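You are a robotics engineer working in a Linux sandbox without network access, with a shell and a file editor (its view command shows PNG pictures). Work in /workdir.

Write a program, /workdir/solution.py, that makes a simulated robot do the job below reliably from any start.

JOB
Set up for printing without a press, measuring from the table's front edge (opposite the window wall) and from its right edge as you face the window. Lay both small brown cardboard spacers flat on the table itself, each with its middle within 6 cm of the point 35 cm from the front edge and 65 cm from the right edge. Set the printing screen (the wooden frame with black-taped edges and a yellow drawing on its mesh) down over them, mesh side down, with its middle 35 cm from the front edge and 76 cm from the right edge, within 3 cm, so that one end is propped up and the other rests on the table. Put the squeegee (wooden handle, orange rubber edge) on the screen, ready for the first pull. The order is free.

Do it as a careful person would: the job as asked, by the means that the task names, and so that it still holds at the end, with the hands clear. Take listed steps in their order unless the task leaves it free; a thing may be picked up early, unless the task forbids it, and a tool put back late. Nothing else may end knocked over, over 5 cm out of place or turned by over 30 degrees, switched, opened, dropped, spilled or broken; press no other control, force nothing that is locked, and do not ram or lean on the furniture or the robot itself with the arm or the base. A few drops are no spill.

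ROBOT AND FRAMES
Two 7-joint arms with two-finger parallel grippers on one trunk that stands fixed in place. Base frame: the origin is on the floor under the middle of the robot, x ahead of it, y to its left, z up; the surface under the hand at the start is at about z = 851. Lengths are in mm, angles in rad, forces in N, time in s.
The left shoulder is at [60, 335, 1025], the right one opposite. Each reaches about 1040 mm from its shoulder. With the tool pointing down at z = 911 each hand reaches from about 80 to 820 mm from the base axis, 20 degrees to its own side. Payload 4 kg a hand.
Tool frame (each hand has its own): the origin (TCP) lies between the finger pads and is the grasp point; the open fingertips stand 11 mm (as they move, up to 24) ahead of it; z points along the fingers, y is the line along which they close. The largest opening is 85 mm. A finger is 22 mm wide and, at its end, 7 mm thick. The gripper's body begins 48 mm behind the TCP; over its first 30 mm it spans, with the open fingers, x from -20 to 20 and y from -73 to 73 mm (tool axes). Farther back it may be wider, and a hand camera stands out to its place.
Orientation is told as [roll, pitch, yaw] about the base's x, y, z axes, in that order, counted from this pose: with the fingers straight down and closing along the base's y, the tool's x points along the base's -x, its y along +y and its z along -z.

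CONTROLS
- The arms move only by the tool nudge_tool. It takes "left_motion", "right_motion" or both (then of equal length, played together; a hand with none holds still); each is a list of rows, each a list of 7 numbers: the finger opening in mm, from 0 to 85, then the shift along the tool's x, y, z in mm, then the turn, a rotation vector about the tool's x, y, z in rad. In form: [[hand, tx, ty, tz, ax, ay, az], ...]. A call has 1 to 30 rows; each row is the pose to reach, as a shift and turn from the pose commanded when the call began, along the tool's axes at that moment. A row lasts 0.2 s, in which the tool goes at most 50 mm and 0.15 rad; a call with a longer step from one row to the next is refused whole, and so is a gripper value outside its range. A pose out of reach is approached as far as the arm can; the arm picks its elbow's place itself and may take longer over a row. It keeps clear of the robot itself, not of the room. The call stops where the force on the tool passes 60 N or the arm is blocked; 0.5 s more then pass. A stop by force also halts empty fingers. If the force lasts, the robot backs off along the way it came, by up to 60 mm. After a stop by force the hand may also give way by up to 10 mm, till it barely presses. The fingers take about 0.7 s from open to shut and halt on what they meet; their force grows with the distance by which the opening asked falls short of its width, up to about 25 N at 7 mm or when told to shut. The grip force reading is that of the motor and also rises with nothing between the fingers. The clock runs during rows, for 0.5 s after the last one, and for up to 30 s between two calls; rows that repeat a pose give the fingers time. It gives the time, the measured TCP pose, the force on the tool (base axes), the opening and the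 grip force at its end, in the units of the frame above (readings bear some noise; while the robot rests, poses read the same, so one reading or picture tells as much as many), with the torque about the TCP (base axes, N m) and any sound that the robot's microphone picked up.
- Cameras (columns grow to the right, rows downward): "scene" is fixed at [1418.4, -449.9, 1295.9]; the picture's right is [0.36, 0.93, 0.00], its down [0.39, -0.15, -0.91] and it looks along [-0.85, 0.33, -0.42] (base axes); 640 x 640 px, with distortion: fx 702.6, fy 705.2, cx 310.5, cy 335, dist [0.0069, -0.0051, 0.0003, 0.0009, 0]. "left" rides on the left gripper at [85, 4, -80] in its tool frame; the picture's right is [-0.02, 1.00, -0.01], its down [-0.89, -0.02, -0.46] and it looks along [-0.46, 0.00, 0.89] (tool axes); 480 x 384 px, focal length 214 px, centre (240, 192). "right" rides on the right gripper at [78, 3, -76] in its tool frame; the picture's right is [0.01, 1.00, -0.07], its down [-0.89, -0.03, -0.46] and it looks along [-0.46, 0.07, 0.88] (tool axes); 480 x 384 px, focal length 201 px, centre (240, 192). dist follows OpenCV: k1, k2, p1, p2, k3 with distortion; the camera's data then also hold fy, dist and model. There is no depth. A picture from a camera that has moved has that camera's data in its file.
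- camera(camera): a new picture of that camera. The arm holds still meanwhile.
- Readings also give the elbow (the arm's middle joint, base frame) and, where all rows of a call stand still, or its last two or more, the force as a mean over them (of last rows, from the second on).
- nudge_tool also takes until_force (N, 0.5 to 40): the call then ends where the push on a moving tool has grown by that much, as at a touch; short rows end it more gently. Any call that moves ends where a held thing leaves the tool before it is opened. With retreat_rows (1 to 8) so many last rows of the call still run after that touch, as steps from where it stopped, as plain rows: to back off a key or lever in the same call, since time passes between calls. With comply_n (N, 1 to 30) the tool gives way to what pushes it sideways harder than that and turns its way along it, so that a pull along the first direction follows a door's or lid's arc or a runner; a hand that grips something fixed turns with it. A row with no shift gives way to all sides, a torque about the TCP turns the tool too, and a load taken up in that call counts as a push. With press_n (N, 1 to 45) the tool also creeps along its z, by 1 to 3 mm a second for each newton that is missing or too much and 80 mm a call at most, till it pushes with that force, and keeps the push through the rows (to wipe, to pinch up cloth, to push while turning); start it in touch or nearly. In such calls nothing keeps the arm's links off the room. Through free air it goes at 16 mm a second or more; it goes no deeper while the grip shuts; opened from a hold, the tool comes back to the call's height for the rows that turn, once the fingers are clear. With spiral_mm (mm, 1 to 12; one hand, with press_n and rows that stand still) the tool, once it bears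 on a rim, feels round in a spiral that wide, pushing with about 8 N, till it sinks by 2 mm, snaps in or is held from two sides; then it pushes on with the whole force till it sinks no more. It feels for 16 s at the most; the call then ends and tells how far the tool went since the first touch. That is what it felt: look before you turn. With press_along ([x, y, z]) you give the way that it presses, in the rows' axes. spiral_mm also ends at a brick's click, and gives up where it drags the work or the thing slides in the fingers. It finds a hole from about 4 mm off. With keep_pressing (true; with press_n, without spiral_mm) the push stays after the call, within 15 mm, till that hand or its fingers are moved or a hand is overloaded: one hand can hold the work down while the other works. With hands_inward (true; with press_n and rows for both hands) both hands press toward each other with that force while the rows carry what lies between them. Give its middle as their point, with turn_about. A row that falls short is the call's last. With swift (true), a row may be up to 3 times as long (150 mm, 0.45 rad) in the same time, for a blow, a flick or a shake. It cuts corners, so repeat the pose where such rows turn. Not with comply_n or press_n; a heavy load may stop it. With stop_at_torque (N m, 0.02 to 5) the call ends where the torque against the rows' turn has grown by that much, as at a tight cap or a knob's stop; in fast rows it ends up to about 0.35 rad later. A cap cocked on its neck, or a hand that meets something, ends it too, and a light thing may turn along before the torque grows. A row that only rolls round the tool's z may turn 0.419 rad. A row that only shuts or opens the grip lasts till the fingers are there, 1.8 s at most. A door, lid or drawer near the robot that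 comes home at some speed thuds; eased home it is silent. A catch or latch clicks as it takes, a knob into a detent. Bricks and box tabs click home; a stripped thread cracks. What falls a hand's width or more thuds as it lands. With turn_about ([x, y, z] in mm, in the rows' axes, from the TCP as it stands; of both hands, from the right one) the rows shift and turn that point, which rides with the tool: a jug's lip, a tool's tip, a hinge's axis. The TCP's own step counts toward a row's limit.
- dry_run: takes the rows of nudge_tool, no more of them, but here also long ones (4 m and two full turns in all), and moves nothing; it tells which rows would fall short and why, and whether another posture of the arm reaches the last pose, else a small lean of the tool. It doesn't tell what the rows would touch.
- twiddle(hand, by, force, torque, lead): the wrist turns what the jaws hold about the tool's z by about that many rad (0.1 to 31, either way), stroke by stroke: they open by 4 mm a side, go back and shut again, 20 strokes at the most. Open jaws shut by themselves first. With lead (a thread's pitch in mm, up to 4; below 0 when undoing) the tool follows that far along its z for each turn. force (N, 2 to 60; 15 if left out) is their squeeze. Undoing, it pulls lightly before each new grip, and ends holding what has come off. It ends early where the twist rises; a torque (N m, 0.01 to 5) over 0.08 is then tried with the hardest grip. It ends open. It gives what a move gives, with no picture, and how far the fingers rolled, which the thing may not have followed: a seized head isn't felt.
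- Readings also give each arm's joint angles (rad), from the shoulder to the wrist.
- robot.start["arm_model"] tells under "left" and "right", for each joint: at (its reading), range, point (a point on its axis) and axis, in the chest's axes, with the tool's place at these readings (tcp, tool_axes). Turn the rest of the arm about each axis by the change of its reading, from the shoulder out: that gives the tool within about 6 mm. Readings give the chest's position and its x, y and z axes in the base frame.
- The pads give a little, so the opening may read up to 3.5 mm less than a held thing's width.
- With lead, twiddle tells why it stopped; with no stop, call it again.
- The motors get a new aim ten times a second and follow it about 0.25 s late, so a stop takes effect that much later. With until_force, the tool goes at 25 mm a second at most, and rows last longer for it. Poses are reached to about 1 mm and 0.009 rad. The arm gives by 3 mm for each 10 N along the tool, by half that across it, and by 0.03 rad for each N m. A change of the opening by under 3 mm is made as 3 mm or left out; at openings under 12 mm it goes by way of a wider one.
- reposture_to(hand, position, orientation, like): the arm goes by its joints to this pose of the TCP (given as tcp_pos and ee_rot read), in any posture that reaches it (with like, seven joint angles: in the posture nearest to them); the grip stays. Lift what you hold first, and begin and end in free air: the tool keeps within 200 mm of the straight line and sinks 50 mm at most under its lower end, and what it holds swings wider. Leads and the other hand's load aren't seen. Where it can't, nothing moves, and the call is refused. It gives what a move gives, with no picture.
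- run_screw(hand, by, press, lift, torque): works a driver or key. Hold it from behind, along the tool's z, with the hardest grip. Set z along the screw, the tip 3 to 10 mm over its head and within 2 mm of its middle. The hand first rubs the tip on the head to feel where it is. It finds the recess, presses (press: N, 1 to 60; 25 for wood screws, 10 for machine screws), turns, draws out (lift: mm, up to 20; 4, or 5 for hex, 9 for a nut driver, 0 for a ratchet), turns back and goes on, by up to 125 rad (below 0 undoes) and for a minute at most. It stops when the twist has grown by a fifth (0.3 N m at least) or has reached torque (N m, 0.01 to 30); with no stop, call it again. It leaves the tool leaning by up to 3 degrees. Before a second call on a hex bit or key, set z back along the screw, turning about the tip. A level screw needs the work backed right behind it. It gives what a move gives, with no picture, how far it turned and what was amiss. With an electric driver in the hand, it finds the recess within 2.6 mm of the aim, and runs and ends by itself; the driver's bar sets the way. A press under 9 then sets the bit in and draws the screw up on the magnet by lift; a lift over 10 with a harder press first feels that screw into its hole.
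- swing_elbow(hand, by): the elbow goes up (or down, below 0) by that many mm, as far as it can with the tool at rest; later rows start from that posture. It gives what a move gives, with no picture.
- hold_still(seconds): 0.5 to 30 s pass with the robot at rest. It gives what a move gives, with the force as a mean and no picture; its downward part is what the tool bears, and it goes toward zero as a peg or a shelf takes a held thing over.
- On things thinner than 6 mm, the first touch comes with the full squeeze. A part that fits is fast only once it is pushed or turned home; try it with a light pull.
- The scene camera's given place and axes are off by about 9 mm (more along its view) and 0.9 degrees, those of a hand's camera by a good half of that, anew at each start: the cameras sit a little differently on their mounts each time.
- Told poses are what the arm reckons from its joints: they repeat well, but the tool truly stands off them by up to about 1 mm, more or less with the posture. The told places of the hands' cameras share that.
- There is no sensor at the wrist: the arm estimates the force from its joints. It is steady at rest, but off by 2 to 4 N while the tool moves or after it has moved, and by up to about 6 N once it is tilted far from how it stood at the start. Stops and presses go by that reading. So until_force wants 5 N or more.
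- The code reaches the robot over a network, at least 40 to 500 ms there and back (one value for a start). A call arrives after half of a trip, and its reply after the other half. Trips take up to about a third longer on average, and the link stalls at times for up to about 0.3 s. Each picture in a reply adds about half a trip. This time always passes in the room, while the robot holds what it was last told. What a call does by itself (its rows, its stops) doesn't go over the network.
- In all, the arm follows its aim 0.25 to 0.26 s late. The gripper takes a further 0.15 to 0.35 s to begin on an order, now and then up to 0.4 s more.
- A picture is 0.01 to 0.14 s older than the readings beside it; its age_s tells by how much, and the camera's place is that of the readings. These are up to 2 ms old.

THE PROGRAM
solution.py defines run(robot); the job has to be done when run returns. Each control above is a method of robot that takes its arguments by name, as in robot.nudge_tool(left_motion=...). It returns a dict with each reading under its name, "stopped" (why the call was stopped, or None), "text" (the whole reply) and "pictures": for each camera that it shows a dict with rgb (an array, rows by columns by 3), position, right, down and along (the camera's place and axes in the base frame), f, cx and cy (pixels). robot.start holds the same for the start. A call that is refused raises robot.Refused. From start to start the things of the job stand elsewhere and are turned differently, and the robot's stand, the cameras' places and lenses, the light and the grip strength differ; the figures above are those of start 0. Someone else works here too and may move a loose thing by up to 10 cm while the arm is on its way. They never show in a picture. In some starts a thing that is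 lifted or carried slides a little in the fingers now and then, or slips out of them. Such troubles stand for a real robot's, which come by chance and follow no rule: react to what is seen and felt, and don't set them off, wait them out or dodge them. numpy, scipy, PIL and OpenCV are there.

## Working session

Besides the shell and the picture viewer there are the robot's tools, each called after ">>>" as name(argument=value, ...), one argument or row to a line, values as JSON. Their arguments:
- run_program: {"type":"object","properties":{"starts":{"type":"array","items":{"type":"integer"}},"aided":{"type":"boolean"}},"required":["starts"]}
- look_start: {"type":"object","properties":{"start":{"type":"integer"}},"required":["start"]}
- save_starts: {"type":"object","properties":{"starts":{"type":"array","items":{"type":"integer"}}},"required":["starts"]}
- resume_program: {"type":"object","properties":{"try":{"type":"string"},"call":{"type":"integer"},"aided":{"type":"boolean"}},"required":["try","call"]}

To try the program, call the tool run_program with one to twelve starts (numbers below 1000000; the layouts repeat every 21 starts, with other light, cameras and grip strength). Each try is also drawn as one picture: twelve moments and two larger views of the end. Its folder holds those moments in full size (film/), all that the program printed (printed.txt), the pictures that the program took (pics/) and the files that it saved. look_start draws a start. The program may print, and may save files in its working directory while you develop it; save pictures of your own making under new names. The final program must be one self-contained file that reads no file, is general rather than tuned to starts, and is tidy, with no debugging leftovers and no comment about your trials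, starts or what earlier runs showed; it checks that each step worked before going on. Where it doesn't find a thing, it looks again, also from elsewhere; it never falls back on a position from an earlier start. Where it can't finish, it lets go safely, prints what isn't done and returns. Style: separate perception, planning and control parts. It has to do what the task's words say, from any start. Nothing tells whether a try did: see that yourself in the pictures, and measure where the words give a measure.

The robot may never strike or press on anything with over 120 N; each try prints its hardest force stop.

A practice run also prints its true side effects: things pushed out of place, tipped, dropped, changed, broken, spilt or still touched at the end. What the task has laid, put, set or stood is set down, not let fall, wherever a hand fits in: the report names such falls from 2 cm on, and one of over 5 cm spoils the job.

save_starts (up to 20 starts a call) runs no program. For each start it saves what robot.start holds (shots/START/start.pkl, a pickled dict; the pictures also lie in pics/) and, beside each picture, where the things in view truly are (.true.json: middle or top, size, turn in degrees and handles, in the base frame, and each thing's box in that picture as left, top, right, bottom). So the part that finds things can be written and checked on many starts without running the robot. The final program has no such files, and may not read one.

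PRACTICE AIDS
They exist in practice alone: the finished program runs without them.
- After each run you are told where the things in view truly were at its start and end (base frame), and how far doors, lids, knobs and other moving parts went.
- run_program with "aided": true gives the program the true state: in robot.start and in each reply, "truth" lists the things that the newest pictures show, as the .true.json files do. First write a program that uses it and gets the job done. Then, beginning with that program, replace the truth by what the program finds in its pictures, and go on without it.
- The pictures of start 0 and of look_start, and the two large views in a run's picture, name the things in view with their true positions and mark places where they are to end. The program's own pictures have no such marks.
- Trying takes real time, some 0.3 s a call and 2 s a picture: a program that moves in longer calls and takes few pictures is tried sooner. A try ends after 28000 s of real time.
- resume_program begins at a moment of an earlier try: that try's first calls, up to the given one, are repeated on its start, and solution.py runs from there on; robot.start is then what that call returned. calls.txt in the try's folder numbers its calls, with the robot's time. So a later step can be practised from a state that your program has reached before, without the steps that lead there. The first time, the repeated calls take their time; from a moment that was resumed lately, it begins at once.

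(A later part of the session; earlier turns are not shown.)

```bash
cd /workdir/dev && cat src/a_head.py src/b_view.py src/c_table.py
```

```text
"""Sets up a printing screen on two spacers and lays the squeegee on it.

Lengths are in mm and angles in rad. A place is (x, y, yaw) in the base frame.
Table coordinates are u (from the front edge) and v (from the right edge).
A pose is (x, y, z, roll, pitch, yaw); a hand's yaw is unwound along its wrist's travel.
"""
import contextlib
import itertools
from dataclasses import dataclass, replace

import cv2
import numpy as np
from scipy import ndimage
from scipy.optimize import least_squares
from scipy.spatial.transform import Rotation

# The job, as (u, v) and the allowed distance.
SPACER_POINT, SPACER_TOLERANCE = (350.0, 650.0), 60.0
SCREEN_POINT, SCREEN_TOLERANCE = (350.0, 760.0), 30.0

# The robot.
TABLE_Z_GUESS = 851.0
SIDE = {"left": 1.0, "right": -1.0}
SHOULDER = {hand: np.array([60.0, 335.0 * side, 1025.0]) for hand, side in SIDE.items()}
FINGERS_DOWN = np.diag([-1.0, 1.0, -1.0])
WIDE_OPEN = 85.0


class Unfinished(Exception):
    """The job can't go on."""


# ---------------------------------------------------------------- geometry

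PLACE = [0, 1, 5]


def wrap(angle, period=2 * np.pi):
    return (angle + period / 2) % period - period / 2


def heading(angle):
    return np.array([np.cos(angle), np.sin(angle)])


def apart(a, b):
    return np.linalg.norm(np.asarray(a)[..., :2] - np.asarray(b)[..., :2], axis=-1)


def to_base(place, local):
    """Points given in the axes of a place, in base coordinates."""
    return place[:2] + np.asarray(local, float) @ np.array([heading(place[2]), heading(place[2] + np.pi / 2)])


def to_local(place, points):
    return (np.asarray(points, float) - place[:2]) @ np.array([heading(place[2]), heading(place[2] + np.pi / 2)]).T


def lying(place, z):
    """The pose of something that lies level at a place."""
    return np.array([place[0], place[1], z, 0.0, 0.0, place[2]])


def turn_of(pose):
    return Rotation.from_euler("xyz", pose[..., 3:])


def posed(pose, local):
    """Points given in the axes of a pose, in base coordinates."""
    return pose[:3] + np.asarray(local, float) @ turn_of(pose).as_matrix().T


def riding(poses, local):
    """A pose given in the axes of something that goes through several poses, in base coordinates."""
    angles = (turn_of(poses) * turn_of(local)).as_euler("xyz")
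    yaws = poses[:, 5] + local[5]
    angles[:, 2] = yaws + wrap(angles[:, 2] - yaws)
    return np.hstack([poses[:, :3] + turn_of(poses).apply(local[:3]), angles])


def is_near(pose, other, distance, angle, period=2 * np.pi):
    return apart(pose, other) < distance and abs(wrap(pose[5] - other[5], period)) < angle


def raised(pose, by):
    return pose + np.array([0, 0, by, 0, 0, 0])


def tool_axes(pose):
    return turn_of(pose).as_matrix() @ FINGERS_DOWN


def backed_off(pose, by):
    """A hand pose, drawn back along its fingers."""
    return np.concatenate([pose[..., :3] - by * tool_axes(pose)[..., 2], pose[..., 3:]], axis=-1)


def tip_length(opening):
    """How far the fingertips stand ahead of the TCP."""
    return float(np.interp(opening, [0, 20, 38, 45, 60, 72, 85], [24.5, 24.6, 23.4, 22.4, 19.3, 15.9, 11.4]))


def bearing(hand, point):
    return np.arctan2(point[..., 1] - SHOULDER[hand][1], point[..., 0] - SHOULDER[hand][0])


def outline(place, half):
    return to_base(place, np.array([(1, 1), (-1, 1), (-1, -1), (1, -1)]) * half)


def gap(first, second):
    """The free distance between two rectangles' outlines; below zero where they overlap."""
    sides = np.concatenate([np.diff(first[:3], axis=0), np.diff(second[:3], axis=0)])
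    directions = (sides / np.linalg.norm(sides, axis=1, keepdims=True)).T
    a, b = first @ directions, second @ directions
    return max((a.min(axis=0) - b.max(axis=0)).max(), (b.min(axis=0) - a.max(axis=0)).max())


# ---------------------------------------------------------------- perception: cameras

class View:
    """A hand camera's picture; `mount` is the shared correction (shift, turn) of that camera's told place."""

    def __init__(self, picture, pose, opening, mount):
        self.rgb = np.asarray(picture["rgb"], np.float32)
        self.focal, self.centre = picture["f"], np.array([picture["cx"], picture["cy"]]) - 0.5
        self.told_position = np.array(picture["position"], float)
        self.told_axes = np.array([picture["right"], picture["down"], picture["along"]], float).T
        self.mount = mount
        self.clear = self._beside_gripper(pose, opening)

    def camera(self, mount=None):
        mount = self.mount if mount is None else mount
        return (self.told_position + self.told_axes @ mount[:3],
                self.told_axes @ Rotation.from_rotvec(mount[3:]).as_matrix())

    def project(self, points):
        position, axes = self.camera()
        local = (np.asarray(points, float) - position) @ axes
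        return np.clip(self.centre + self.focal * local[..., :2] / np.maximum(local[..., 2:], 1e-3), -1e4, 1e4)

    def on_plane(self, pixels, z, mount=None):
        position, axes = self.camera(mount)
        rays = (pixels - self.centre) / self.focal @ axes[:, :2].T + axes[:, 2]
        return position[:2] + rays[..., :2] * ((z - position[2]) / np.minimum(rays[..., 2], -1e-3))[..., None]

    def sample(self, points):
        """Colours at a 2-D array of points in space, and which of these the picture shows."""
        pixels = self.project(points).astype(np.float32)
        colours = cv2.remap(self.rgb, pixels, None, cv2.INTER_LINEAR, borderMode=cv2.BORDER_REPLICATE)
        return colours, cv2.remap(self.clear, pixels, None, cv2.INTER_NEAREST) > 0

    def from_above(self, grid, z, slant=1.9):
        """The picture laid on the level plane at z, without what is seen at a shallow angle."""
        colours, seen = self.sample(np.dstack([grid.points, np.full(grid.shape, z)]))
        position = self.camera()[0]
        return colours, seen & (np.linalg.norm(grid.points - position[:2], axis=-1) < slant * (position[2] - z))

    def _beside_gripper(self, pose, opening):
        half, tip = opening / 2, tip_length(opening)
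        parts = [[(x, y, z) for x in (-40, 40) for y in (-45, 45) for z in (-60, -95)]]
        for s in (-1, 1):
            pad_end = [(x, s * y, tip + 1) for x in (-12, 12) for y in (half - 1, half + 9)]
            knuckle = [(x, s * y, tip - 32) for x in (-15, 15) for y in (half - 2, half + 22)]
            links = [(x, s * y, z) for x in (-21, 21) for y in (min(half - 6, 15), half + 36) for z in (tip - 50, -80)]
            parts += [pad_end + knuckle, knuckle + links]
        clear = np.ones(self.rgb.shape[:2], np.uint8)
        for part in parts:
            pixels = self.project(pose[:3] + np.array(part) @ tool_axes(pose).T)
            cv2.fillConvexPoly(clear, cv2.convexHull(pixels.astype(np.int32)), 0)
        margin = 5 if self.mount.any() else 25
        return cv2.erode(clear, np.ones((margin, margin), np.uint8))


class Grid:
    """A level raster: rows run along the base's x, columns along its y."""

    def __init__(self, low, high, step):
        self.low, self.step = np.array(low, float), step
        self.points = np.dstack(np.meshgrid(*(np.arange(a, b, step) for a, b in zip(low, high)), indexing="ij"))
        self.shape = self.points.shape[:2]

    def point(self, cells):
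        return self.low + self.step * np.asarray(cells, float)


WORKSPACE = Grid((130, -760), (1150, 760), 2.0)


def log_grey(colours):
    return np.log(colours.mean(axis=-1) + 12)


def warmth(colours):
    """How much yellower than the grey table each spot is; glare stays near zero."""
    return np.log((colours[..., 0] + colours[..., 1] + 24) / (2 * colours[..., 2] + 24))


def blur_within(image, seen, sigma):
    weight = seen.astype(np.float32)
    return cv2.GaussianBlur(image * weight, (0, 0), sigma) / np.maximum(cv2.GaussianBlur(weight, (0, 0), sigma), 1e-3)


def table_grain(view, z):
    """The mottle of the table top as seen from above, and where it is free of things and glare."""
    colours, seen = view.from_above(WORKSPACE, z, slant=1.4)
    grey, warm = log_grey(colours), cv2.blur(warmth(colours), (5, 5))
    light, warm = grey - np.percentile(grey[seen], 40), warm - np.median(warm[seen])
    seen = ndimage.binary_erosion(seen & (light < 0.65) & (light > -0.55) & (warm < 0.17), iterations=4)
    grain = blur_within(grey, seen, 1.0) - blur_within(grey, seen, 5.0)
    return (np.clip(grain, -0.08, 0.08) * seen).astype(np.float32), seen


def match_grain(views, z, search):
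    """Pairs of pixels that show the same spot of the table: a list of (view, pixels, view, pixels)."""
    half, reach = 15, 15 + search
    grains = [table_grain(view, z) for view in views]
    usable = [cv2.blur(seen.astype(np.float32), (2 * half + 1,) * 2) > 0.93 for _, seen in grains]
    lattice = np.zeros(WORKSPACE.shape, bool)
    lattice[reach:-reach:12, reach:-reach:12] = True
    matches = []
    for i, j in itertools.combinations(range(len(views)), 2):
        cells = []
        for r, c in np.argwhere(lattice & usable[i] & usable[j]):
            score = cv2.matchTemplate(grains[j][0][r - reach:r + reach + 1, c - reach:c + reach + 1],
                                      grains[i][0][r - half:r + half + 1, c - half:c + half + 1], cv2.TM_CCOEFF_NORMED)
            a, b = np.unravel_index(score.argmax(), score.shape)
            if score[a, b] > 0.62 and 0 < a < 2 * search and 0 < b < 2 * search:
                cells.append([(r, c), (r + fine_peak(score[:, b], a) - search, c + fine_peak(score[a], b) - search)])
        if cells:
            points = np.dstack([WORKSPACE.point(cells), np.full((len(cells), 2), z)])
            matches.append((views[i], views[i].project(points[:, 0]), views[j], views[j].project(points[:, 1])))
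    return matches


def fine_peak(values, index):
    if not 0 < index < len(values) - 1:
        return float(index)
    before, at, after = values[index - 1:index + 2]
    return index + 0.5 * (before - after) / min(before - 2 * at + after, -1e-9)


def calibrate(views, z, z_doubt, searches):
    """Corrects the views' mount in place so that they agree on the table. Returns its height, or None."""
    mount = views[0].mount
    doubt = np.array([4.0, 4.0, 6.0, 0.008, 0.008, 0.008, z_doubt])
    prior, state = np.append(np.zeros(6), z), np.append(mount, z)
    for search in searches:
        matches = match_grain(views, state[6], search)
        if not matches:
            return None

        def gaps(s):
            return np.concatenate([a.on_plane(pa, s[6], s[:6]) - b.on_plane(pb, s[6], s[:6]) for a, pa, b, pb in matches])

        for scale in (search, 3.0, 1.5, 1.0):
            weight = 1 / (1 + (gaps(state) ** 2).sum(axis=1, keepdims=True) / (2 * scale) ** 2) / (2 * scale)
            state = least_squares(lambda s: np.append(gaps(s) * weight, (s - prior) / doubt), state, x_scale=doubt).x
        mount[:] = state[:6]
    agreeing = (np.linalg.norm(gaps(state), axis=1) < 2.0).sum()
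    DBG('calib', len(gaps(state)), agreeing, np.median(np.linalg.norm(gaps(state), axis=1)).round(2), state[:3].round(1), np.degrees(state[3:6]).round(2), state[6].round(1))
    return state[6] if agreeing >= 40 else None


# ---------------------------------------------------------------- perception: the table

def shared_steps(views, z, axis):
    """Where most views see a step in brightness across a base axis. What lies below the table's plane shifts."""
    votes, voters = np.zeros(WORKSPACE.shape), np.zeros(WORKSPACE.shape)
    for view in views:
        colours, seen = view.from_above(WORKSPACE, z)
        seen = ndimage.minimum_filter(seen, 7)
        slope = np.abs(ndimage.gaussian_filter(log_grey(colours), np.roll((0.9, 4.0), axis), np.roll((1, 0), axis)))
        crest = (slope >= ndimage.maximum_filter1d(slope, 21, axis)) & (slope > 0.012)
        votes += ndimage.maximum_filter1d(crest, 3, axis) & seen
        voters += seen
    return votes / (voters + 1.5)


def shared_grain(views, z):
    """How well the views agree on the mottle at each spot: high on the bare table, low beyond its edges."""
    grains = [table_grain(view, z) for view in views]
    total, power, count = (sum(parts) for parts in zip(*((g, g * g, seen.astype(int)) for g, seen in grains)))
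    agreement = cv2.blur(total ** 2 - power, (15, 15)) / (cv2.blur(power * np.maximum(count - 1, 0), (15, 15)) + 1e-5)
    return np.clip(agreement, 0, 1)


def bare_room(views, z):
    """For each spot, how far the bare table stretches around it."""
    return WORKSPACE.step * ndimage.distance_transform_edt(cv2.blur(shared_grain(views, z), (9, 9)) > 0.25)


def rough_table(views, z):
    """The front right corner as a place: two square lines of shared steps with table on their inner side only."""
    steps, grain = [shared_steps(views, z, axis) for axis in (0, 1)], shared_grain(views, z)
    offsets = (np.arange(150.0, 600.0, 2.0), np.arange(-760.0, -250.0, 2.0))
    spans = (np.arange(-550.0, 600.0, 4.0), np.arange(250.0, 950.0, 4.0))

    def along_lines(image, yaw, axis):
        across, along = np.meshgrid(offsets[axis], spans[axis], indexing="ij")
        points = to_base(np.array([0, 0, yaw]), np.dstack([along, across] if axis else [across, along]))
        cells = ((points - WORKSPACE.low) / WORKSPACE.step)[..., ::-1].astype(np.float32)
        return cv2.remap(image.astype(np.float32), cells, None, cv2.INTER_LINEAR).mean(axis=1)

    def best_line(yaw, axis):
        table = np.pad(along_lines(grain, yaw, axis), 15, mode="edge")
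        inner, outer = table[30:], table[:-30]
        score = along_lines(steps[axis], yaw, axis) * (inner + 0.02) / (inner + 3 * outer + 0.08)
        return score.max(), offsets[axis][score.argmax()]

    lines = [(best_line(yaw, 0), best_line(yaw, 1), yaw) for yaw in np.radians(np.arange(-16, 16, 0.2))]
    front, right, yaw = max(lines, key=lambda line: line[0][0] + line[1][0])
    DBG('rough table', round(front[0], 2), round(right[0], 2))
    if min(front[0], right[0]) < 0.1:
        return None
    return np.array([*to_base(np.array([0, 0, yaw]), (front[1], right[1])), yaw])


def edge_points(view, table, z, axis):
    """Exact points of one table edge in one view, from stretches of 40 mm."""
    across = np.arange(-9.0, 9.1, 0.5)
    starts = np.arange(10.0, 1050.0 if axis == 0 else 620.0, 40.0)
    a, b = np.meshgrid(across, (starts[:, None] + np.arange(0.0, 40.0, 2.0)).ravel())
    points = np.dstack([to_base(table, np.dstack([b, a] if axis else [a, b])), np.full(a.shape, z)])
    colours, seen = view.sample(points)
    seen &= np.linalg.norm(points - view.camera()[0], axis=-1) < 560
    profiles = np.log(colours + 12).reshape(len(starts), -1, len(across), 3).mean(axis=1)
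    slopes = ndimage.gaussian_filter1d(profiles, 1.5, axis=1, order=1)
    sees_dark_side = to_local(table, view.camera()[0][:2])[axis] < 0
    slopes = slopes.mean(axis=-1) if sees_dark_side else np.abs(slopes).mean(axis=-1)
    found = []
    for start, slope, whole in zip(starts, slopes, seen.reshape(len(starts), -1).all(axis=1)):
        peak = slope.argmax()
        if whole and slope[peak] > 0.008 and abs(across[peak]) < 6:
            found.append(np.roll((across[0] + 0.5 * fine_peak(slope, peak), start + 19), axis))
    return to_base(table, np.reshape(found, (-1, 2)))


def find_table(views, z):
    """The table's front right corner as a place, whose axes are u and v. None if an edge is unclear."""
    rough = rough_table(views, z)
    if rough is None:
        return None
    edges = [np.concatenate([edge_points(view, rough, z, axis) for view in views]) for axis in (0, 1)]

    def offsets(table):
        return [to_local(table, edges[axis])[:, axis] for axis in (0, 1)]

    if min(map(len, edges)) < 10:
        return None
    table = least_squares(lambda t: np.concatenate(offsets(t)), rough, loss="cauchy", x_scale=(1, 1, 0.002)).x
    DBG('edges', [(len(o), int((np.abs(o) < 1.5).sum())) for o in offsets(table)])
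    return table if min((np.abs(o) < 1.5).sum() for o in offsets(table)) >= 10 else None



def bare_until(view, table, z, u_span, v_span):
    """The v up to which a strip of the table is seen to be free of anything with a sharp edge."""
    u, v = np.meshgrid(np.arange(*u_span, 2.0), np.arange(*v_span, 1.0))
    colours, seen = view.sample(np.dstack([to_base(table, np.dstack([u, v])), np.full(u.shape, z)]))
    sharp = np.abs(ndimage.gaussian_filter(log_grey(colours), 1.5, order=(1, 0))) > 0.07
    return min(v[(sharp | ~seen).sum(axis=1) >= 4, 0], default=v_span[1])
```

```bash
cd /workdir/dev && cat src/d_things.py src/e_scene.py
```

```text
# ---------------------------------------------------------------- perception: the things

BRIGHTER = np.array([1, 1, 1]) / 3
BROWNER = np.array([1.0, 0.6, -0.9])
LESS_ORANGE = np.array([-1.0, 1.6, 0.0])
EDGE_POINTS = 16
SOFTEST_OUTLINE = 5.0  # grey levels a sample; patches of glare stay below it
FLAT = (0.02, 1e-4, 1e-4)


@dataclass(frozen=True, eq=False)
class Edge:
    """A straight edge of a thing, across its own axis; its inner side has more of `tint` than its outer."""
    axis: int
    offset: float
    span: tuple
    height: float
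    tint: np.ndarray
    is_outline: bool = False


@dataclass(frozen=True, eq=False)
class Kind:
    """What a sort of thing looks like. `paint` lists its bands along its x: (from, to, half length, level)."""
    name: str
    count: int
    half: tuple
    height: float
    symmetry: float
    paint: tuple
    edges: tuple
    cell: float
    least_shown: float
    freedom: tuple


SPACER = Kind(
    "spacer", count=2, half=(32.0, 19.0), height=4.0, symmetry=np.pi,
    paint=((-32, 32, 19, 1.0),),
    edges=(*(Edge(0, s * 32.0, (-13, 13), 4.0, BROWNER) for s in (-1, 1)),
           *(Edge(1, s * 19.0, (-25, 25), 4.0, BROWNER) for s in (-1, 1))),
    cell=3.0, least_shown=0.8, freedom=FLAT)
SQUEEGEE = Kind(
    "squeegee", count=1, half=(53.5, 90.0), height=22.0, symmetry=2 * np.pi,
    paint=((-53, 25, 90, 0.45), (25, 53, 88, 1.0)),
    edges=(*(Edge(1, s * 90.0, (-40, 18), 22.0, BROWNER, is_outline=True) for s in (-1, 1)),
           Edge(0, -53.5, (-78, 78), 16.0, BROWNER, is_outline=True),
           Edge(0, 25.5, (-78, 78), 22.0, LESS_ORANGE, is_outline=True),
           Edge(0, 53.5, (-78, 78), 14.3, BROWNER)),
    cell=5.0, least_shown=0.7, freedom=(10.0, 0.1, 0.1))
SCREEN = Kind(
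    "screen", count=1, half=(154.0, 203.0), height=18.0, symmetry=np.pi,
    paint=((-145, 145, 197, 1.0),),
    edges=(*(Edge(0, s * 145.5, (-150, 150), 18.0, BRIGHTER) for s in (-1, 1)),
           *(Edge(1, s * 197.5, (-85, 85), 18.0, BRIGHTER) for s in (-1, 1))),
    cell=8.0, least_shown=0.55, freedom=(4.0, 0.01, 0.001))
KINDS = (SCREEN, SQUEEGEE, SPACER)


@dataclass(eq=False)
class Sighting:
    """A thing with the pose of the middle of its underside; `shown` is the share of its edges that was seen."""
    kind: Kind
    pose: np.ndarray
    shown: float = 0.0

    @property
    def place(self):
        return self.pose[PLACE]

    @property
    def outline(self):
        return outline(self.place, self.kind.half)


def log_brown(colours):
    """Higher on card than on the table, also where the picture is overexposed or the table glares."""
    return np.log(np.maximum(colours @ BROWNER, 0) + 10)


def contrast_to_table(view, kind, grid, z):
    """From above, how much each spot stands out from the bare table in the way that a kind does."""
    colours, seen = view.from_above(grid, z + kind.height)
    measure, unit, most = {SPACER: (log_brown, 0.3, 5), SQUEEGEE: (warmth, 1.0, 1.2), SCREEN: (log_grey, 0.6, 1)}[kind]
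    light, values = log_grey(colours), measure(colours)
    if seen.any():
        values -= np.median(values[seen & (light <= np.percentile(light[seen], 15) + 0.3)])
    return (np.clip(values / unit, 0, most) * seen).astype(np.float32), seen.astype(np.float32)


def likely_places(view, kind, z, centre, radius):
    """The places where the kind's colour pattern fits the view best, by a masked correlation."""
    rim = 2.5 * kind.cell
    size = kind.cell * np.ceil(np.hypot(*np.add(kind.half, rim)) / kind.cell)
    grid = Grid(centre[:2] - radius - size, centre[:2] + radius + size, kind.cell)
    image, seen = contrast_to_table(view, kind, grid, z)
    stencil = Grid((-size, -size), (size + 1, size + 1), kind.cell)
    yaws = np.arange(-kind.symmetry / 2, kind.symmetry / 2, np.radians(4 if kind is SCREEN else 9))

    def summed(values, weights):
        return cv2.filter2D(values, -1, weights.astype(np.float32), borderType=cv2.BORDER_CONSTANT)

    scores = []
    for yaw in yaws:
        x, y = np.moveaxis(to_local(np.array([0, 0, yaw]), stencil.points), -1, 0)
        window = (np.abs(x) < kind.half[0] + rim) & (np.abs(y) < kind.half[1] + rim)
        pattern = sum(level * ((x > a) & (x <= b) & (np.abs(y) < half)) for a, b, half, level in kind.paint)
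        n = np.maximum(summed(seen, window), 1)
        image_sum, pattern_sum = summed(image, window), summed(seen, pattern)
        both = summed(image, pattern) - image_sum * pattern_sum / n
        image_spread = summed(image ** 2, window) - image_sum ** 2 / n + 0.003 * window.sum()
        pattern_spread = summed(seen, pattern ** 2) - pattern_sum ** 2 / n + 0.003 * window.sum()
        scores.append(both / np.sqrt(np.abs(image_spread * pattern_spread)) * (n > 0.35 * window.sum()))
    best, which = np.max(scores, axis=0), np.argmax(scores, axis=0)
    peaks = np.argwhere((best == ndimage.maximum_filter(best, 9)) & (best > 0.5) & (apart(grid.points, centre) < radius))
    peaks = sorted(map(tuple, peaks), key=lambda cell: -best[cell])[:8 if kind is SPACER else 3]
    return [np.array([*grid.point(cell), yaws[which[cell]]]) for cell in peaks]


def trace_edge(view, edge, pose, search):
    """Follows an edge near where the pose puts it. Returns its points in sight and how sharp each is."""
    across = edge.offset + np.sign(edge.offset) * np.arange(-search, search + 0.1, 0.5)
    along = np.linspace(*edge.span, EDGE_POINTS)

    def in_space(a, b):
        return posed(pose, np.stack([*((b, a) if edge.axis else (a, b)), np.full(a.shape, edge.height)], axis=-1))

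    colours, seen = view.sample(in_space(*np.meshgrid(across, along)))
    drop = -ndimage.gaussian_filter1d(colours @ edge.tint, 2.0, axis=1, order=1, mode="nearest")[seen.all(axis=1)]
    offsets = np.interp([fine_peak(row, row.argmax()) for row in drop], np.arange(len(across)), across)
    return in_space(offsets, along[seen.all(axis=1)]), drop.max(axis=1)


def edge_misses(pose, eye, edge, points):
    """By how much the rays from the eye through these points pass the edge."""
    axes = turn_of(pose).as_matrix()
    origin, rays = (eye - pose[:3]) @ axes, (points - eye) @ axes
    return origin[edge.axis] + rays[:, edge.axis] * (edge.height - origin[2]) / rays[:, 2] - edge.offset


def fit_edges(view, kind, guess, freedom):
    """Refines a pose on the thing's edges. Returns a Sighting, or None if the view doesn't bear it out.

    `freedom` tells by how much its height and its two tilts may differ from the guess.
    """
    eye, pose = view.camera()[0], guess
    stance = to_local(guess[PLACE], eye[:2])
    edges = [e for e in kind.edges if not e.is_outline
             or np.sign(e.offset) * (stance[e.axis] - e.offset) < 0.15 * (eye[2] - guess[2])]
    doubt = np.array([8.0, 8.0, *freedom, 0.2])
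    for search in (2.0 * kind.cell, 6.0, 4.0):
        traces = [trace_edge(view, edge, pose, search) for edge in edges]
        crisp = np.percentile(np.concatenate([[0], *(sharp for _, sharp in traces)]), 70)
        if crisp < SOFTEST_OUTLINE:
            return None
        faint = max(1.2, 0.08 * crisp)

        def misses(p):
            return [edge_misses(p, eye, edge, points[sharp > faint]) for edge, (points, sharp) in zip(edges, traces)]

        for _ in range(3):
            weight = 1 / np.hypot(1, np.concatenate(misses(pose)) / (search / 3))
            pose = least_squares(lambda p: np.append(weight * np.concatenate(misses(p)), (p - guess) / doubt),
                                 pose, x_scale=doubt, max_nfev=6).x
    distance = np.linalg.norm(eye - pose[:3])
    hits = np.array([(np.abs(miss) < 1.8 + distance / 250).sum() for miss in misses(pose)])
    in_sight = np.array([len(points) for points, _ in traces])
    absent = in_sight - hits > 10
    if hits.sum() < max(6, 0.75 * in_sight.sum()) or len(kind.edges) - absent.sum() < 4:
        return None
    both_ways = all(sum(hit for hit, e in zip(hits, edges) if e.axis == axis) >= 6 for axis in (0, 1))
    return Sighting(kind, pose, hits.sum() / (EDGE_POINTS * len(kind.edges)) * both_ways)


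def colours_agree(view, sighting):
    """Whether the colours within the outline, and just around it, are those of its kind."""
    kind = sighting.kind
    x, y = np.meshgrid(*(np.linspace(-half - 10, half + 10, 48) for half in kind.half))
    colours, seen = view.sample(posed(sighting.pose, np.dstack([x, y, np.full(x.shape, 0.8 * kind.height)])))
    bands = [colours[seen & (x > a + 5) & (x < b - 5) & (np.abs(y) < half - 5)] for a, b, half, _ in kind.paint]
    around = colours[seen & ((np.abs(x) > kind.half[0] + 3) | (np.abs(y) > kind.half[1] + 3))]
    if min(map(len, [around, *bands])) < 60:
        return False
    if kind is SCREEN:
        return np.percentile(log_grey(bands[0]), 25) > np.percentile(log_grey(around), 40) + 0.3
    warmer = max(np.median(warmth(band)) for band in bands) - np.median(warmth(around))
    if kind is SQUEEGEE:
        handle_redness, rubber_redness = (np.median(np.log((band[:, 0] + 12) / (band[:, 1] + 12))) for band in bands)
        return warmer > 0.15 and rubber_redness > handle_redness + 0.045
    browner = np.median(log_brown(bands[0])) - np.median(log_brown(around))
    return -0.1 < warmer < 0.7 and browner + warmer > 0.15 and np.std(warmth(bands[0])) < 0.11


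def borne_out(view, kind, guess):
    """The Sighting of a thing near a guessed pose, if both its edges and its colours are there."""
    sighting = fit_edges(view, kind, guess, kind.freedom)
    if sighting and not is_near(sighting.pose, guess, 3, 0.04):
        sighting = fit_edges(view, kind, lying(sighting.place, guess[2]), kind.freedom) or sighting
    return sighting if sighting and sighting.shown >= kind.least_shown and colours_agree(view, sighting) else None


def find_things(view, kind, z):
    """The things of a kind that the view shows lying at about the height z."""
    eye = view.camera()[0]
    places = likely_places(view, kind, z, eye, np.clip(1.4 * (eye[2] - z), 230, 420))
    guesses = [lying(place + (0, 0, turn), z) for place in places for turn in np.arange(0, kind.symmetry, np.pi)]
    return distinct(filter(None, (borne_out(view, kind, guess) for guess in guesses)))


def distinct(sightings):
    """The best shown sighting of each thing, the best first."""
    kept = []
    for sighting in sorted(sightings, key=lambda s: -s.shown):
        if all(apart(sighting.pose, other.pose) > min(sighting.kind.half) for other in kept):
            kept.append(sighting)
    return kept



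# ---------------------------------------------------------------- perception: the scene

class Scene:
    """What is known of the table and of the things on it."""

    ZONE = (700.0, 1050.0)

    def __init__(self, table, z):
        self.table, self.z = table, z
        self.bare_until = np.inf
        self.candidates = []
        self.things = []
        self.doubted = set()

    def every(self, kind):
        return [thing for thing in self.things if thing.kind is kind]

    def the(self, kind):
        return self.every(kind)[0]

    def besides(self, thing):
        return [other for other in self.things if other is not thing]

    def on_table(self, u, v, turn=0.0):
        """The pose of something that lies at these table coordinates."""
        return lying([*to_base(self.table, (u, v)), self.table[2] + turn], self.z)

    def coordinates(self, pose):
        return to_local(self.table, pose[:2])

    def is_hidden(self, thing):
        return thing.kind is SPACER and any(gap(thing.outline, other.outline) < 0.8 * other.kind.height
                                            for other in self.besides(thing))

    def is_plausible(self, sighting):
        """Rules out look-alikes that lie far off or are part of a larger thing."""
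        larger = [thing for thing in self.things if sighting.kind is SPACER and thing.kind is not SPACER]
        return (all(0 < c < limit for c, limit in zip(self.coordinates(sighting.pose), self.ZONE))
                and all(gap(sighting.outline, thing.outline) > -15 for thing in larger))

    def take_stock(self, views):
        """Adds what further views show, and lists the things that are borne out best. Returns the missing kinds."""
        self.candidates += [s for view in views for kind in KINDS for s in find_things(view, kind, self.z)]
        self.things = []
        for kind in KINDS:
            seen = [s for s in self.candidates if s.kind is kind and self.is_plausible(s)]
            support = {s: sum(other.shown for other in seen if apart(other.pose, s.pose) < 15) for s in distinct(seen)}
            self.things += sorted(support, key=support.get, reverse=True)[:kind.count]
        for thing in self.things:
            thing.pose = lying(thing.place, self.z)
        return [kind for kind in KINDS if len(self.every(kind)) < kind.count]

    def update(self, thing, view):
        """Takes a thing's pose from a view, also if it has been moved. Tells whether the view shows it."""
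        sighting = borne_out(view, thing.kind, thing.pose)
        if not sighting or not is_near(sighting.pose, thing.pose, 10, 0.2):
            twins = [other for other in self.besides(thing) if other.kind is thing.kind]
            seen = [s for s in find_things(view, thing.kind, self.z)
                    if self.is_plausible(s) and all(apart(s.pose, twin.pose) > 20 for twin in twins)]
            sighting = min(seen, key=lambda s: apart(s.pose, thing.pose), default=None)
        if not sighting:
            return False
        DBG('free fit', round(sighting.pose[2] - self.z, 1), np.degrees(sighting.pose[3:5])) if thing.kind is not SPACER else None
        if all(gap(sighting.outline, other.outline) > 0 for other in self.besides(thing)):
            sighting = fit_edges(view, thing.kind, lying(sighting.place, self.z), FLAT) or sighting
        DBG('update', thing.kind.name, 'uv', self.coordinates(sighting.pose), 'by', sighting.pose - thing.pose, 'z', round(sighting.pose[2] - self.z, 1), np.degrees(sighting.pose[3:]), 'shown', round(sighting.shown, 2))
        thing.pose = sighting.pose
        self.doubted.discard(thing)
        return True

    def confirm(self, thing, view):
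        """Like update, for a view from close by: where it shows too little to place a thing anew, a few edges will do."""
        if thing.kind is not SCREEN and self.update(thing, view):
            return True
        sighting = fit_edges(view, thing.kind, thing.pose, FLAT)
        DBG('confirm', thing.kind.name, sighting and (sighting.pose - thing.pose, sighting.shown))
        return sighting is not None and is_near(sighting.pose, thing.pose, thing.kind.cell + 1, 0.05)
```

```bash
cd /workdir/dev && cat src/f_plan.py src/g_arm.py
```

```text
# ---------------------------------------------------------------- planning: where the hands can go

WRIST_TO_TCP = 309.5
STRETCH = (265.0, 724.0)
TWIST = (0.1, 5.75)
CAMERA_IN_TOOL = np.array([80.0, 0.0, -78.0])
PARKED = {hand: np.array([430.0, 550.0 * side, 1120.0, 0.0, 0.0, 1.8 * side]) for hand, side in SIDE.items()}

# Overlapping views of the table and its edges, with z counted from the table.
SURVEY = {
    "left": [(400, 380, 230, 0, 0.35, 0.3), (600, 330, 200, 0, 0.25, 1.57), (620, 150, 290, 0, 0.2, 2.4),
             (430, 230, 220, 0, 0.0, 3.14), (450, 150, 140, 0, 0.1, 1.6), (350, 120, 220, 0, 0.2, 0.0)],
    "right": [(400, -420, 230, 0, 0.35, -0.4), (520, -470, 190, 0, 0.25, -1.57), (640, -300, 290, 0, 0.2, -2.4),
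              (700, -220, 290, 0, 0.4, -2.95), (430, -330, 220, 0, 0.0, -3.14), (420, -150, 140, 0, 0.1, -1.6),
              (350, -100, 220, 0, 0.2, 0.0)]}
SURVEY_SHIFTS = ((0, 0), (-45, -50), (-20, 50))
SEARCH_POINTS = ((450, 280), (130, 160), (130, 480), (400, 520), (400, 800), (130, 800))
TOUCH_OPENING = 45.0
VIEWING_HEIGHT = {SPACER: 200.0, SQUEEGEE: 240.0, SCREEN: 390.0}


def stretch(hand, pose):
    return np.linalg.norm(backed_off(pose, WRIST_TO_TCP)[..., :3] - SHOULDER[hand], axis=-1)


def twist(hand, pose):
    return SIDE[hand] * (pose[..., 5] - bearing(hand, pose))


def within_reach(hand, pose):
    length, angle = stretch(hand, pose), twist(hand, pose)
    return (STRETCH[0] < length) & (length < STRETCH[1]) & (TWIST[0] < angle) & (angle < TWIST[1])


def wound(hand, poses):
    """The same poses, with whole turns added so that the first lies on the wrist's travel."""
    turns = twist(hand, np.atleast_2d(poses)[0]) // (2 * np.pi)
    return poses - np.array([0, 0, 0, 0, 0, SIDE[hand] * 2 * np.pi * turns])


def drawn_in(hand, pose):
    """A pose shifted toward the shoulder by as much as the arm's length asks for."""
    wrist = backed_off(pose, WRIST_TO_TCP)[:3] - SHOULDER[hand]
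    share = np.sqrt(STRETCH[1] ** 2 - wrist[2] ** 2) / np.linalg.norm(wrist[:2])
    return pose - np.append(max(1 - share, 0) * wrist[:2], np.zeros(4))


def upright_posture(hand, pose):
    """Rough joint angles for a pose with the elbow straight above the arm, from where it moves most freely."""
    return np.array([-SIDE[hand] * bearing(hand, pose), 0.35, 0.0, 1.25, 0.0, 1.55, np.pi - twist(hand, pose)])


def effort(start, end):
    return apart(start, end) / 10 + 15 * abs(end[5] - start[5])


def viewpoints(target, kind, hand_poses):
    """Pairs of hand and pose whose camera looks down on a thing at the target pose, the best first."""
    options = []
    for hand, quarter, aside in itertools.product(SIDE, range(4), (0.1, 0.3)):
        yaw, height = target[5] + quarter * np.pi / 2, VIEWING_HEIGHT[kind]
        ideal = np.array([*(target[:2] + aside * height * heading(yaw)), target[2] + height, 0.0, 0.3, yaw])
        ideal[:3] -= tool_axes(ideal) @ CAMERA_IN_TOOL
        pose = wound(hand, drawn_in(hand, ideal))
        if TWIST[0] < twist(hand, pose) < TWIST[1] and apart(pose, SHOULDER[hand]) > 230:
            cramped = kind is not SPACER and quarter % 2
            cost = effort(hand_poses[hand], pose) + 2 * apart(pose, ideal) + 150 * aside + 100 * cramped
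            options.append((cost, hand, pose))
    return [option[1:] for option in sorted(options, key=lambda option: option[0])]


def touch_pose(hand, room, z):
    """Where a hand's open fingertips meet the table with the most bare room around them."""
    distance = apart(WORKSPACE.points, SHOULDER[hand])
    room = room * ((distance > 330) & (distance < 640) & (SIDE[hand] * WORKSPACE.points[..., 1] > -180))
    point = WORKSPACE.point(np.unravel_index(room.argmax(), room.shape))
    DBG('touch spot', hand, point, room.max())
    return lying([*point, bearing(hand, point) + SIDE[hand]], z + tip_length(TOUCH_OPENING))


# ---------------------------------------------------------------- planning: moving one thing

HOVER = 40.0
FINGER_HALF_WIDTH = 11.0
BAR_WIDTH = 29.0
MESH_HEIGHT = 2.0
SAME_GRASP = (5.0, 5.0, 5.0, 0.06, 0.06, 0.06)


@dataclass(frozen=True)
class Grip:
    """A way to hold a thing. Spots, yaw and roll place the hand in the thing's axes; with no clearance it is slid."""
    opening: float
    width: float
    squeeze: float
    spots: tuple
    yaw: float
    leans: tuple
    tip_height: float
    clearance: float
    roll: float = 0.0
    landing_force: float = 6.0


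SPACER_SIDES = Grip(opening=46.0, width=38.0, squeeze=36.0, spots=((0, 0), (14, 0), (-14, 0)), yaw=0.0,
                    leans=(0.0, 0.15, -0.15, 0.3, -0.3, 0.45, -0.45), tip_height=0.0, clearance=9.0)
SPACER_ENDS = replace(SPACER_SIDES, opening=72.0, width=64.0, squeeze=62.0, spots=((0, 0),), yaw=np.pi / 2, leans=(0.0,))
SQUEEGEE_HANDLE = Grip(opening=85.0, width=79.5, squeeze=60.0, spots=tuple((-13.5, y) for y in (0, 20, -20, 40, -40)),
                       yaw=-np.pi / 2, leans=(0.0,), tip_height=12.2, clearance=14.0, roll=0.07)
SQUEEGEE_ASLANT = replace(SQUEEGEE_HANDLE, spots=((-13.5, 0),), leans=(0.3, -0.3))
SCREEN_SIDE = Grip(opening=50.0, width=BAR_WIDTH, squeeze=0.0, spots=((-140, 0), (140, 0)), yaw=np.pi / 2,
                   leans=(0.0, 0.35, -0.35, 0.5, -0.5), tip_height=3.3, clearance=22.0, landing_force=12.0)
SCREEN_END = replace(SCREEN_SIDE, spots=tuple(itertools.product((-85, 85), (-189, 189))), yaw=0.0,
                     leans=(0.5, -0.5, 0.7, -0.7), clearance=0.0)

# The second grip serves where the first has no room or no reach.
GRIPS = {SPACER: (SPACER_SIDES, SPACER_ENDS), SQUEEGEE: (SQUEEGEE_HANDLE, SQUEEGEE_ASLANT),
         SCREEN: (SCREEN_SIDE, SCREEN_END)}


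@dataclass
class Transfer:
    """One hand's way with a thing: from the grasp along the raised path to the release."""
    thing: Sighting
    goal: np.ndarray
    hand: str
    grip: Grip
    grasp: np.ndarray
    path: np.ndarray
    release: np.ndarray
    outcome: np.ndarray


def obstacles(things):
    """The outlines of what stands up from the table, each with the height of its top."""
    found = []
    for thing in things:
        (x, y), half = thing.kind.half, BAR_WIDTH / 2
        parts = [((0, 0), (x, y))]
        if thing.kind is SCREEN:
            parts = [bar for s in (-1, 1) for bar in (((s * (x - half), 0), (half, y)), ((0, s * (y - half)), (x, half)))]
        for middle, size in parts:
            corners = posed(thing.pose, [(*c, thing.kind.height) for c in outline(np.array([*middle, 0]), size)])
            found.append((corners[:, :2], corners[:, 2].max()))
    return found


def fingers_fit(pose, opening, in_the_way):
    """Whether both open fingers get to a pose without meeting one of the obstacles."""
    for side, (other, top) in itertools.product((-1, 1), in_the_way):
        tip = pose[:3] + tool_axes(pose) @ (0, side * opening / 2, tip_length(opening))
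        half = 4 + 0.25 * (top - tip[2])
        middle = tip[:2] + side * half * heading(pose[5] + np.pi / 2)
        size = (FINGER_HALF_WIDTH + abs(pose[4]) * max(top - tip[2], 0), half)
        if tip[2] < top + 3 and gap(outline(np.append(middle, pose[5]), size), other) < 2:
            return False
    return True


def grasps(thing, grip, in_the_way):
    """Hand poses in the thing's axes for which the fingers have room, each with a cost."""
    for spot, way, lean in itertools.product(grip.spots, (1, -1), grip.leans):
        yaw = grip.yaw + (0 if way > 0 else np.pi)
        tips = [*(spot - 7 * np.sign(lean) * heading(yaw)), grip.tip_height + FINGER_HALF_WIDTH * abs(np.sin(lean))]
        local = backed_off(np.array([*tips, way * grip.roll, lean, yaw]), tip_length(grip.width))
        if fingers_fit(riding(thing.pose[None], local)[0], grip.opening, in_the_way):
            yield local, 500 * abs(lean) + 8 * abs(np.dot(spot, heading(yaw)))


def routes(scene, thing, goal):
    """Rows of level poses from a thing to its goal, straight or along the table's axes.

    The screen is always drawn into line with its goal first, and turns no more than it has to.
    """
    start, period = lying(thing.place, scene.z), thing.kind.symmetry
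    (u0, v0), (u1, v1) = scene.coordinates(start), scene.coordinates(goal)
    bends, extra_turns = [(u1, v0), (u0, v1), ((u0 + u1) / 2, (v0 + v1) / 2)], (0, -period, period)
    if thing.kind is SCREEN:
        bends, extra_turns = bends[:1], extra_turns[:1]
    for bend, extra in itertools.product(bends, extra_turns):
        end = lying([*goal[:2], start[5] + wrap(goal[5] - start[5], period) + extra], scene.z)
        middle = scene.on_table(*bend)
        first, second = apart(start, middle) + 1, apart(middle, end) + 1
        middle[5] = end[5] if thing.kind is SCREEN else (start[5] * second + end[5] * first) / (first + second)
        legs = [np.linspace(a, b, int(max(apart(a, b) / 28, abs(b[5] - a[5]) / 0.12)) + 2)
                for a, b in ((start, middle), (middle, end))]
        yield np.concatenate([legs[0], legs[1][1:]])


def ground_along(scene, thing, route, in_the_way):
    """For each pose of a route, the top of the highest thing that the load or the fingers pass over."""
    size = np.add(thing.kind.half, 12)
    return np.array([max((top for other, top in in_the_way if gap(outline(pose[PLACE], size), other) < 0), default=scene.z)
                     for pose in route])


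def transfers(scene, thing, goal, grip):
    """Transfers that take a thing to its goal, or else as far toward it as one hand reaches, each with a cost."""
    in_the_way = obstacles(scene.besides(thing))
    usable_grasps = list(grasps(thing, grip, in_the_way))
    highest_stop = scene.z + (SPACER.height + 1 if thing.kind is SCREEN else 1)
    for route in routes(scene, thing, goal):
        ground = ground_along(scene, thing, route, in_the_way)
        hurdle = max(ground.max(), thing.pose[2], goal[2]) - scene.z
        lift = hurdle + grip.clearance
        travelled = np.append(0, np.cumsum([effort(a, b) for a, b in zip(route, route[1:])]))
        for hand, (local, awkwardness) in itertools.product(SIDE, usable_grasps):
            poses = wound(hand, riding(np.vstack([thing.pose, raised(route, lift)]), local))
            grasp, path = poses[0], poses[1:]
            reached = np.logical_and.accumulate(within_reach(hand, np.vstack([backed_off(grasp, HOVER), poses])))[2:]
            stops = np.flatnonzero(reached & (reached[-1] | (ground < highest_stop) & (travelled > 3)))
            if len(stops) and (grip.clearance or hurdle < 1):
                last = stops[-1]
                rest = goal[2] - scene.z if reached[-1] else 0.0
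                shortfall = 1000 * (not reached[-1]) + 20 * (travelled[-1] - travelled[last])
                release, outcome = raised(path[last], rest - lift), raised(route[last], rest)
                yield (Transfer(thing, goal, hand, grip, grasp, path[:last + 1], release, outcome),
                       awkwardness + travelled[-1] + 10 * lift + shortfall)


def plan_transfer(scene, thing, goal, hand_poses, failed_grasps):
    """The best Transfer for the hands as they stand, or None. Grasps that have failed are avoided."""
    def whole_cost(option):
        transfer, cost = option
        failures = sum(is_near(transfer.grasp, failed, 10, 0.3) for failed in failed_grasps)
        return cost + effort(hand_poses[transfer.hand], transfer.grasp) + 150 * failures

    for grip in GRIPS[thing.kind]:
        if options := list(transfers(scene, thing, goal, grip)):
            return min(options, key=whole_cost)[0]
    return None


def adjusted(scene, planned):
    """A planned Transfer fitted to the latest look, or None if the hand would have to start from elsewhere."""
    options = [(transfer, cost) for transfer, cost in transfers(scene, planned.thing, planned.goal, planned.grip)
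               if transfer.hand == planned.hand and (np.abs(transfer.grasp - planned.grasp) < SAME_GRASP).all()]
    return min(options, key=lambda option: option[1])[0] if options else None


# ---------------------------------------------------------------- planning: the job

SPACER_PITCH = 78.0
SCREEN_GIVE = 0.6 * SCREEN_TOLERANCE
SQUEEGEE_START = 70.0
FINGER_ROOM = 32.0


def spacer_goals(scene):
    """The spacers lie in a row across the screen's end; the farther place comes first."""
    return [scene.on_table(SPACER_POINT[0] + side * SPACER_PITCH / 2, SPACER_POINT[1]) for side in (1, -1)]


def screen_goal(scene):
    """The screen uses part of its tolerance to keep off whatever lies beyond its low end."""
    u, v = SCREEN_POINT
    v = np.clip(scene.bare_until - SCREEN.half[1] - 4, v - SCREEN_GIVE, v)
    return raised(scene.on_table(u, v), 0.7 * SPACER.height)


def squeegee_goal(scene):
    """Across the mesh at the screen's low end, with the rubber edge toward the drawing."""
    u, v = scene.coordinates(scene.the(SCREEN).pose)
    return raised(scene.on_table(u, v + SQUEEGEE_START, -np.pi / 2), 0.5 * SPACER.height + MESH_HEIGHT)


def lies_at(thing, goal):
    distance, angle = {SPACER: (6.0, 0.2), SCREEN: (6.0, 0.04), SQUEEGEE: (20.0, 0.15)}[thing.kind]
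    return is_near(thing.pose, goal, distance, angle, thing.kind.symmetry)


def is_laid(scene, spacer):
    return any(lies_at(spacer, goal) for goal in spacer_goals(scene))


def stray_spacers(scene):
    return [spacer for spacer in scene.every(SPACER) if spacer in scene.doubted or not is_laid(scene, spacer)]


def is_propped(scene):
    """Whether the screen's middle stands as much above the table as it does with one end on the spacers."""
    return scene.the(SCREEN).pose[2] - scene.z > 0.45 * SPACER.height


def keeps_off(kind, pose, outlines, margin):
    return all(gap(outline(pose[PLACE], kind.half), other) > margin for other in outlines)


def is_free(scene, thing, pose, margin):
    return keeps_off(thing.kind, pose, [other.outline for other in scene.besides(thing)], margin)


def squeegee_aside(scene, outlines):
    """Moves that put the squeegee along the front edge, off these outlines. None if it is off them already."""
    squeegee = scene.the(SQUEEGEE)
    if keeps_off(SQUEEGEE, squeegee.pose, outlines, FINGER_ROOM):
        return None
    turn = np.pi * round((squeegee.pose[5] - scene.table[2]) / np.pi)
    goals = [scene.on_table(u, v, turn) for u in (80, 62) for v in (480, 400, 560, 320, 640, 240, 720, 160, 800)]
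    return [(squeegee, goal) for goal in goals
            if is_free(scene, squeegee, goal, FINGER_ROOM) and keeps_off(SQUEEGEE, goal, outlines, FINGER_ROOM + 8)]


def screen_to(scene, goal):
    """The move of the screen to a goal or, while the squeegee is in its way, those that clear it."""
    screen = scene.the(SCREEN)
    clearing = squeegee_aside(scene, [outline(pose[PLACE], SCREEN.half) for pose in next(routes(scene, screen, goal))])
    return [(screen, goal)] if clearing is None else clearing


def screen_nearer(scene):
    """Moves that bring the screen within reach."""
    pose = scene.the(SCREEN).pose
    u, v = scene.coordinates(pose)
    return screen_to(scene, scene.on_table(min(u, SCREEN_POINT[0] + 120), v, pose[5] - scene.table[2]))


def screen_aside(scene, outlines):
    """Moves that take the screen off these outlines."""
    if keeps_off(SCREEN, scene.the(SCREEN).pose, outlines, FINGER_ROOM):
        return []
    goals = [scene.on_table(u, v) for v in (330, 280, 230) for u in (SCREEN_POINT[0], SCREEN_POINT[0] + 90)]
    return [move for goal in goals if keeps_off(SCREEN, goal, outlines, FINGER_ROOM + 8) for move in screen_to(scene, goal)]


def not_done(scene):
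    """The parts of the job that the scene doesn't show as done."""
    checks = {SPACER: not stray_spacers(scene),
              SCREEN: lies_at(scene.the(SCREEN), screen_goal(scene)),
              SQUEEGEE: lies_at(scene.the(SQUEEGEE), squeegee_goal(scene))}
    return [kind for kind, done in checks.items() if not done]


def useful_moves(scene):
    """Pairs of thing and goal that would bring the job on, the best first."""
    due = not_done(scene)[0]
    if due is SQUEEGEE:
        return [(scene.the(SQUEEGEE), squeegee_goal(scene))]
    if due is SCREEN:
        return screen_to(scene, screen_goal(scene)) + screen_nearer(scene)
    places = [outline(goal[PLACE], SPACER.half) for goal in spacer_goals(scene)]
    wanted = places + [spacer.outline for spacer in scene.every(SPACER)]
    if not keeps_off(SCREEN, scene.the(SCREEN).pose, places, 20):
        return screen_aside(scene, wanted)
    moves = [(spacer, goal) for goal in spacer_goals(scene)
             for spacer in sorted(stray_spacers(scene), key=lambda s: apart(s.pose, goal)) if is_free(scene, spacer, goal, 4)]
    return moves + (squeegee_aside(scene, wanted) or []) + screen_aside(scene, wanted)


def next_transfer(scene, hand_poses, failed_grasps):
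    for thing, goal in useful_moves(scene):
        transfer = None if lies_at(thing, goal) else plan_transfer(scene, thing, goal, hand_poses, failed_grasps)
        if transfer:
            return transfer
    raise Unfinished("no hand can take what has to be moved next")


# ---------------------------------------------------------------- control: one arm

class Arm:
    """An arm with its fingers and its camera, moved by poses in the base frame."""

    FAST, STEADY, SLOW, CREEP = 45.0, 32.0, 7.0, 2.5  # mm a row
    ROW_RAD = 0.135
    CALL_ROWS = 22
    TOUCH_N = 6.0

    def __init__(self, robot, hand):
        self.robot, self.hand = robot, hand
        self.reading = robot.start
        self.opening = WIDE_OPEN
        self.grip = None
        self.mount = np.zeros(6)
        self.pose = self.measured()

    def read(self, name):
        return self.reading[f"{self.hand}_{name}"]

    def measured(self):
        pose = np.array([*self.read("tcp_pos"), *self.read("ee_rot")], float)
        by_wrist = bearing(self.hand, pose) + SIDE[self.hand] * (np.pi - self.read("joint angles")[6])
        pose[5] = by_wrist + wrap(pose[5] - by_wrist)
        return pose

    def look(self):
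        picture = self.robot.camera(camera=self.hand)["pictures"][self.hand]
        SAVE(self, picture)
        return View(picture, self.measured(), self.read("gripper_width"), self.mount)

    def play(self, poses, **options):
        """Runs through poses in one call, a row each. Tells whether the hand got to the last."""
        axes = tool_axes(self.pose)
        rows = [[self.opening, *(axes.T @ (pose[:3] - self.pose[:3])),
                 *Rotation.from_matrix(axes.T @ tool_axes(pose)).as_rotvec()] for pose in poses]
        self.reading = self.robot.nudge_tool(**{f"{self.hand}_motion": np.array(rows).tolist()}, **options)
        miss = self.measured() - poses[-1]
        cut_short = self.reading["stopped"] or "out of reach" in self.reading["text"]
        arrived = not cut_short and np.linalg.norm(miss[:3]) < 10 and np.abs(miss[3:]).max() < 0.08
        # Rows count from the commanded pose, which the readings only tell roughly.
        self.pose = poses[-1] + (0.3 if arrived else 1.0) * miss
        DBG('miss', self.hand, poses[-1], miss, (self.reading['stopped'] or '')[:70], self.read('force'), [l[40:200] for l in self.reading['text'].splitlines() if 'out of reach' in l], self.read('joint angles') if not self.reading['stopped'] else '') if not arrived and 'as was asked' not in (self.reading['stopped'] or '') else None
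        return arrived

    def move(self, *waypoints, pace=FAST, **options):
        poses = [self.pose]
        for waypoint in waypoints:
            way = waypoint - poses[-1]
            count = int(max(np.linalg.norm(way[:3]) / pace, np.abs(way[3:]).sum() / self.ROW_RAD)) + 1
            poses += list(np.linspace(poses[-1], waypoint, count + 1)[1:])
        poses = poses[1:] + poses[-1:]
        return all(self.play(poses[k:k + self.CALL_ROWS], **options) for k in range(0, len(poses), self.CALL_ROWS))

    def travel(self, target, safe_z):
        """Goes to a pose by way of a safe height."""
        if apart(self.pose, target) < 20 and abs(self.pose[5] - target[5]) < 0.3:
            return self.move(target)
        start, end = (raised(pose, max(safe_z - pose[2], 0)) for pose in (self.pose, target))
        return self.move(*(drawn_in(self.hand, pose) for pose in np.linspace(start, end, 6)), target)

    def park(self, safe_z):
        """Goes out of the other arm's way, and there into the upright posture if it has left it."""
        pose = PARKED[self.hand]
        posture = upright_posture(self.hand, pose)
        if apart(self.pose, pose) > 10:
            self.travel(pose, safe_z)
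            if np.abs(self.read("joint angles") - posture).max() > 0.8 and self.pose[2] > safe_z + 50:
                DBG('reposture', self.hand, self.read("joint angles"))
                with contextlib.suppress(self.robot.Refused):
                    self.reading = self.robot.reposture_to(hand=self.hand, position=pose[:3].tolist(),
                                                           orientation=pose[3:].tolist(), like=posture.tolist())
                    self.pose = self.measured()
                DBG('   ->', self.read("joint angles"), self.pose)

    def is_above(self, pose):
        return self.pose[2] > pose[2] + 2.8

    def feel(self, expected, beyond, force=TOUCH_N):
        """Creeps down to a pose and somewhat beyond, and eases off at a touch. Returns its height, or None.

        The force is only an estimate, so a touch that comes early has to be felt twice.
        """
        target = expected + (expected - self.pose) * beyond / max(self.pose[2] - expected[2], 5.0)
        self.move(target, pace=self.CREEP, until_force=force)
        if self.is_above(expected):
            DBG('NOTE early touch', self.pose - expected, self.reading['stopped'], self.read('force'))
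            self.move(target, pace=self.CREEP, until_force=force)
        if not self.reading["stopped"]:
            return None
        height = self.pose[2]
        self.move(raised(self.pose, 0.8))
        return height

    def set_fingers(self, opening):
        self.opening = opening
        self.play([self.pose] * 2)
        return self.read("gripper_width")

    def is_holding(self):
        return self.grip is not None and self.set_fingers(self.grip.squeeze) > self.grip.squeeze + 1.2

    def take(self, grasp, grip):
        """Goes down to a grasp and closes on the thing. Tells whether it sits in the fingers as planned."""
        self.move(backed_off(grasp, 0.7 * HOVER), pace=self.SLOW)
        self.feel(grasp, 0.0 if grip.tip_height else 6.0)
        DBG('take depth', self.pose - grasp)
        if self.is_above(grasp):
            return False
        self.grip = grip
        width = self.set_fingers(grip.squeeze)
        DBG('width', width, self.read('finger_force'), self.read('force'))
        return width > grip.squeeze + 1.2 and abs(width - grip.width) < 3.5

    def set_down(self, release):
        """Lowers what the hand holds till it rests, then lets go and draws back."""
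        if self.is_holding():
            self.feel(release, 2.0, self.grip.landing_force)
            DBG('set down', self.pose - release)
        if self.grip:
            self.set_fingers(self.grip.opening)
            self.grip = None
        self.move(backed_off(self.pose, HOVER), pace=2 * self.SLOW)

    def carry_out(self, transfer):
        """Takes, carries and sets down a thing. Returns where the thing should now be, or None if it wasn't taken."""
        taken = self.take(transfer.grasp, transfer.grip)
        arrived = taken and self.move(transfer.path[0], pace=self.SLOW) and self.move(*transfer.path[1:], pace=self.STEADY)
        short = np.zeros(6) if arrived else (self.pose - transfer.release) * (1, 1, 0, 0, 0, 1)
        self.set_down(transfer.release + short)
        return transfer.outcome + short if taken else None
```

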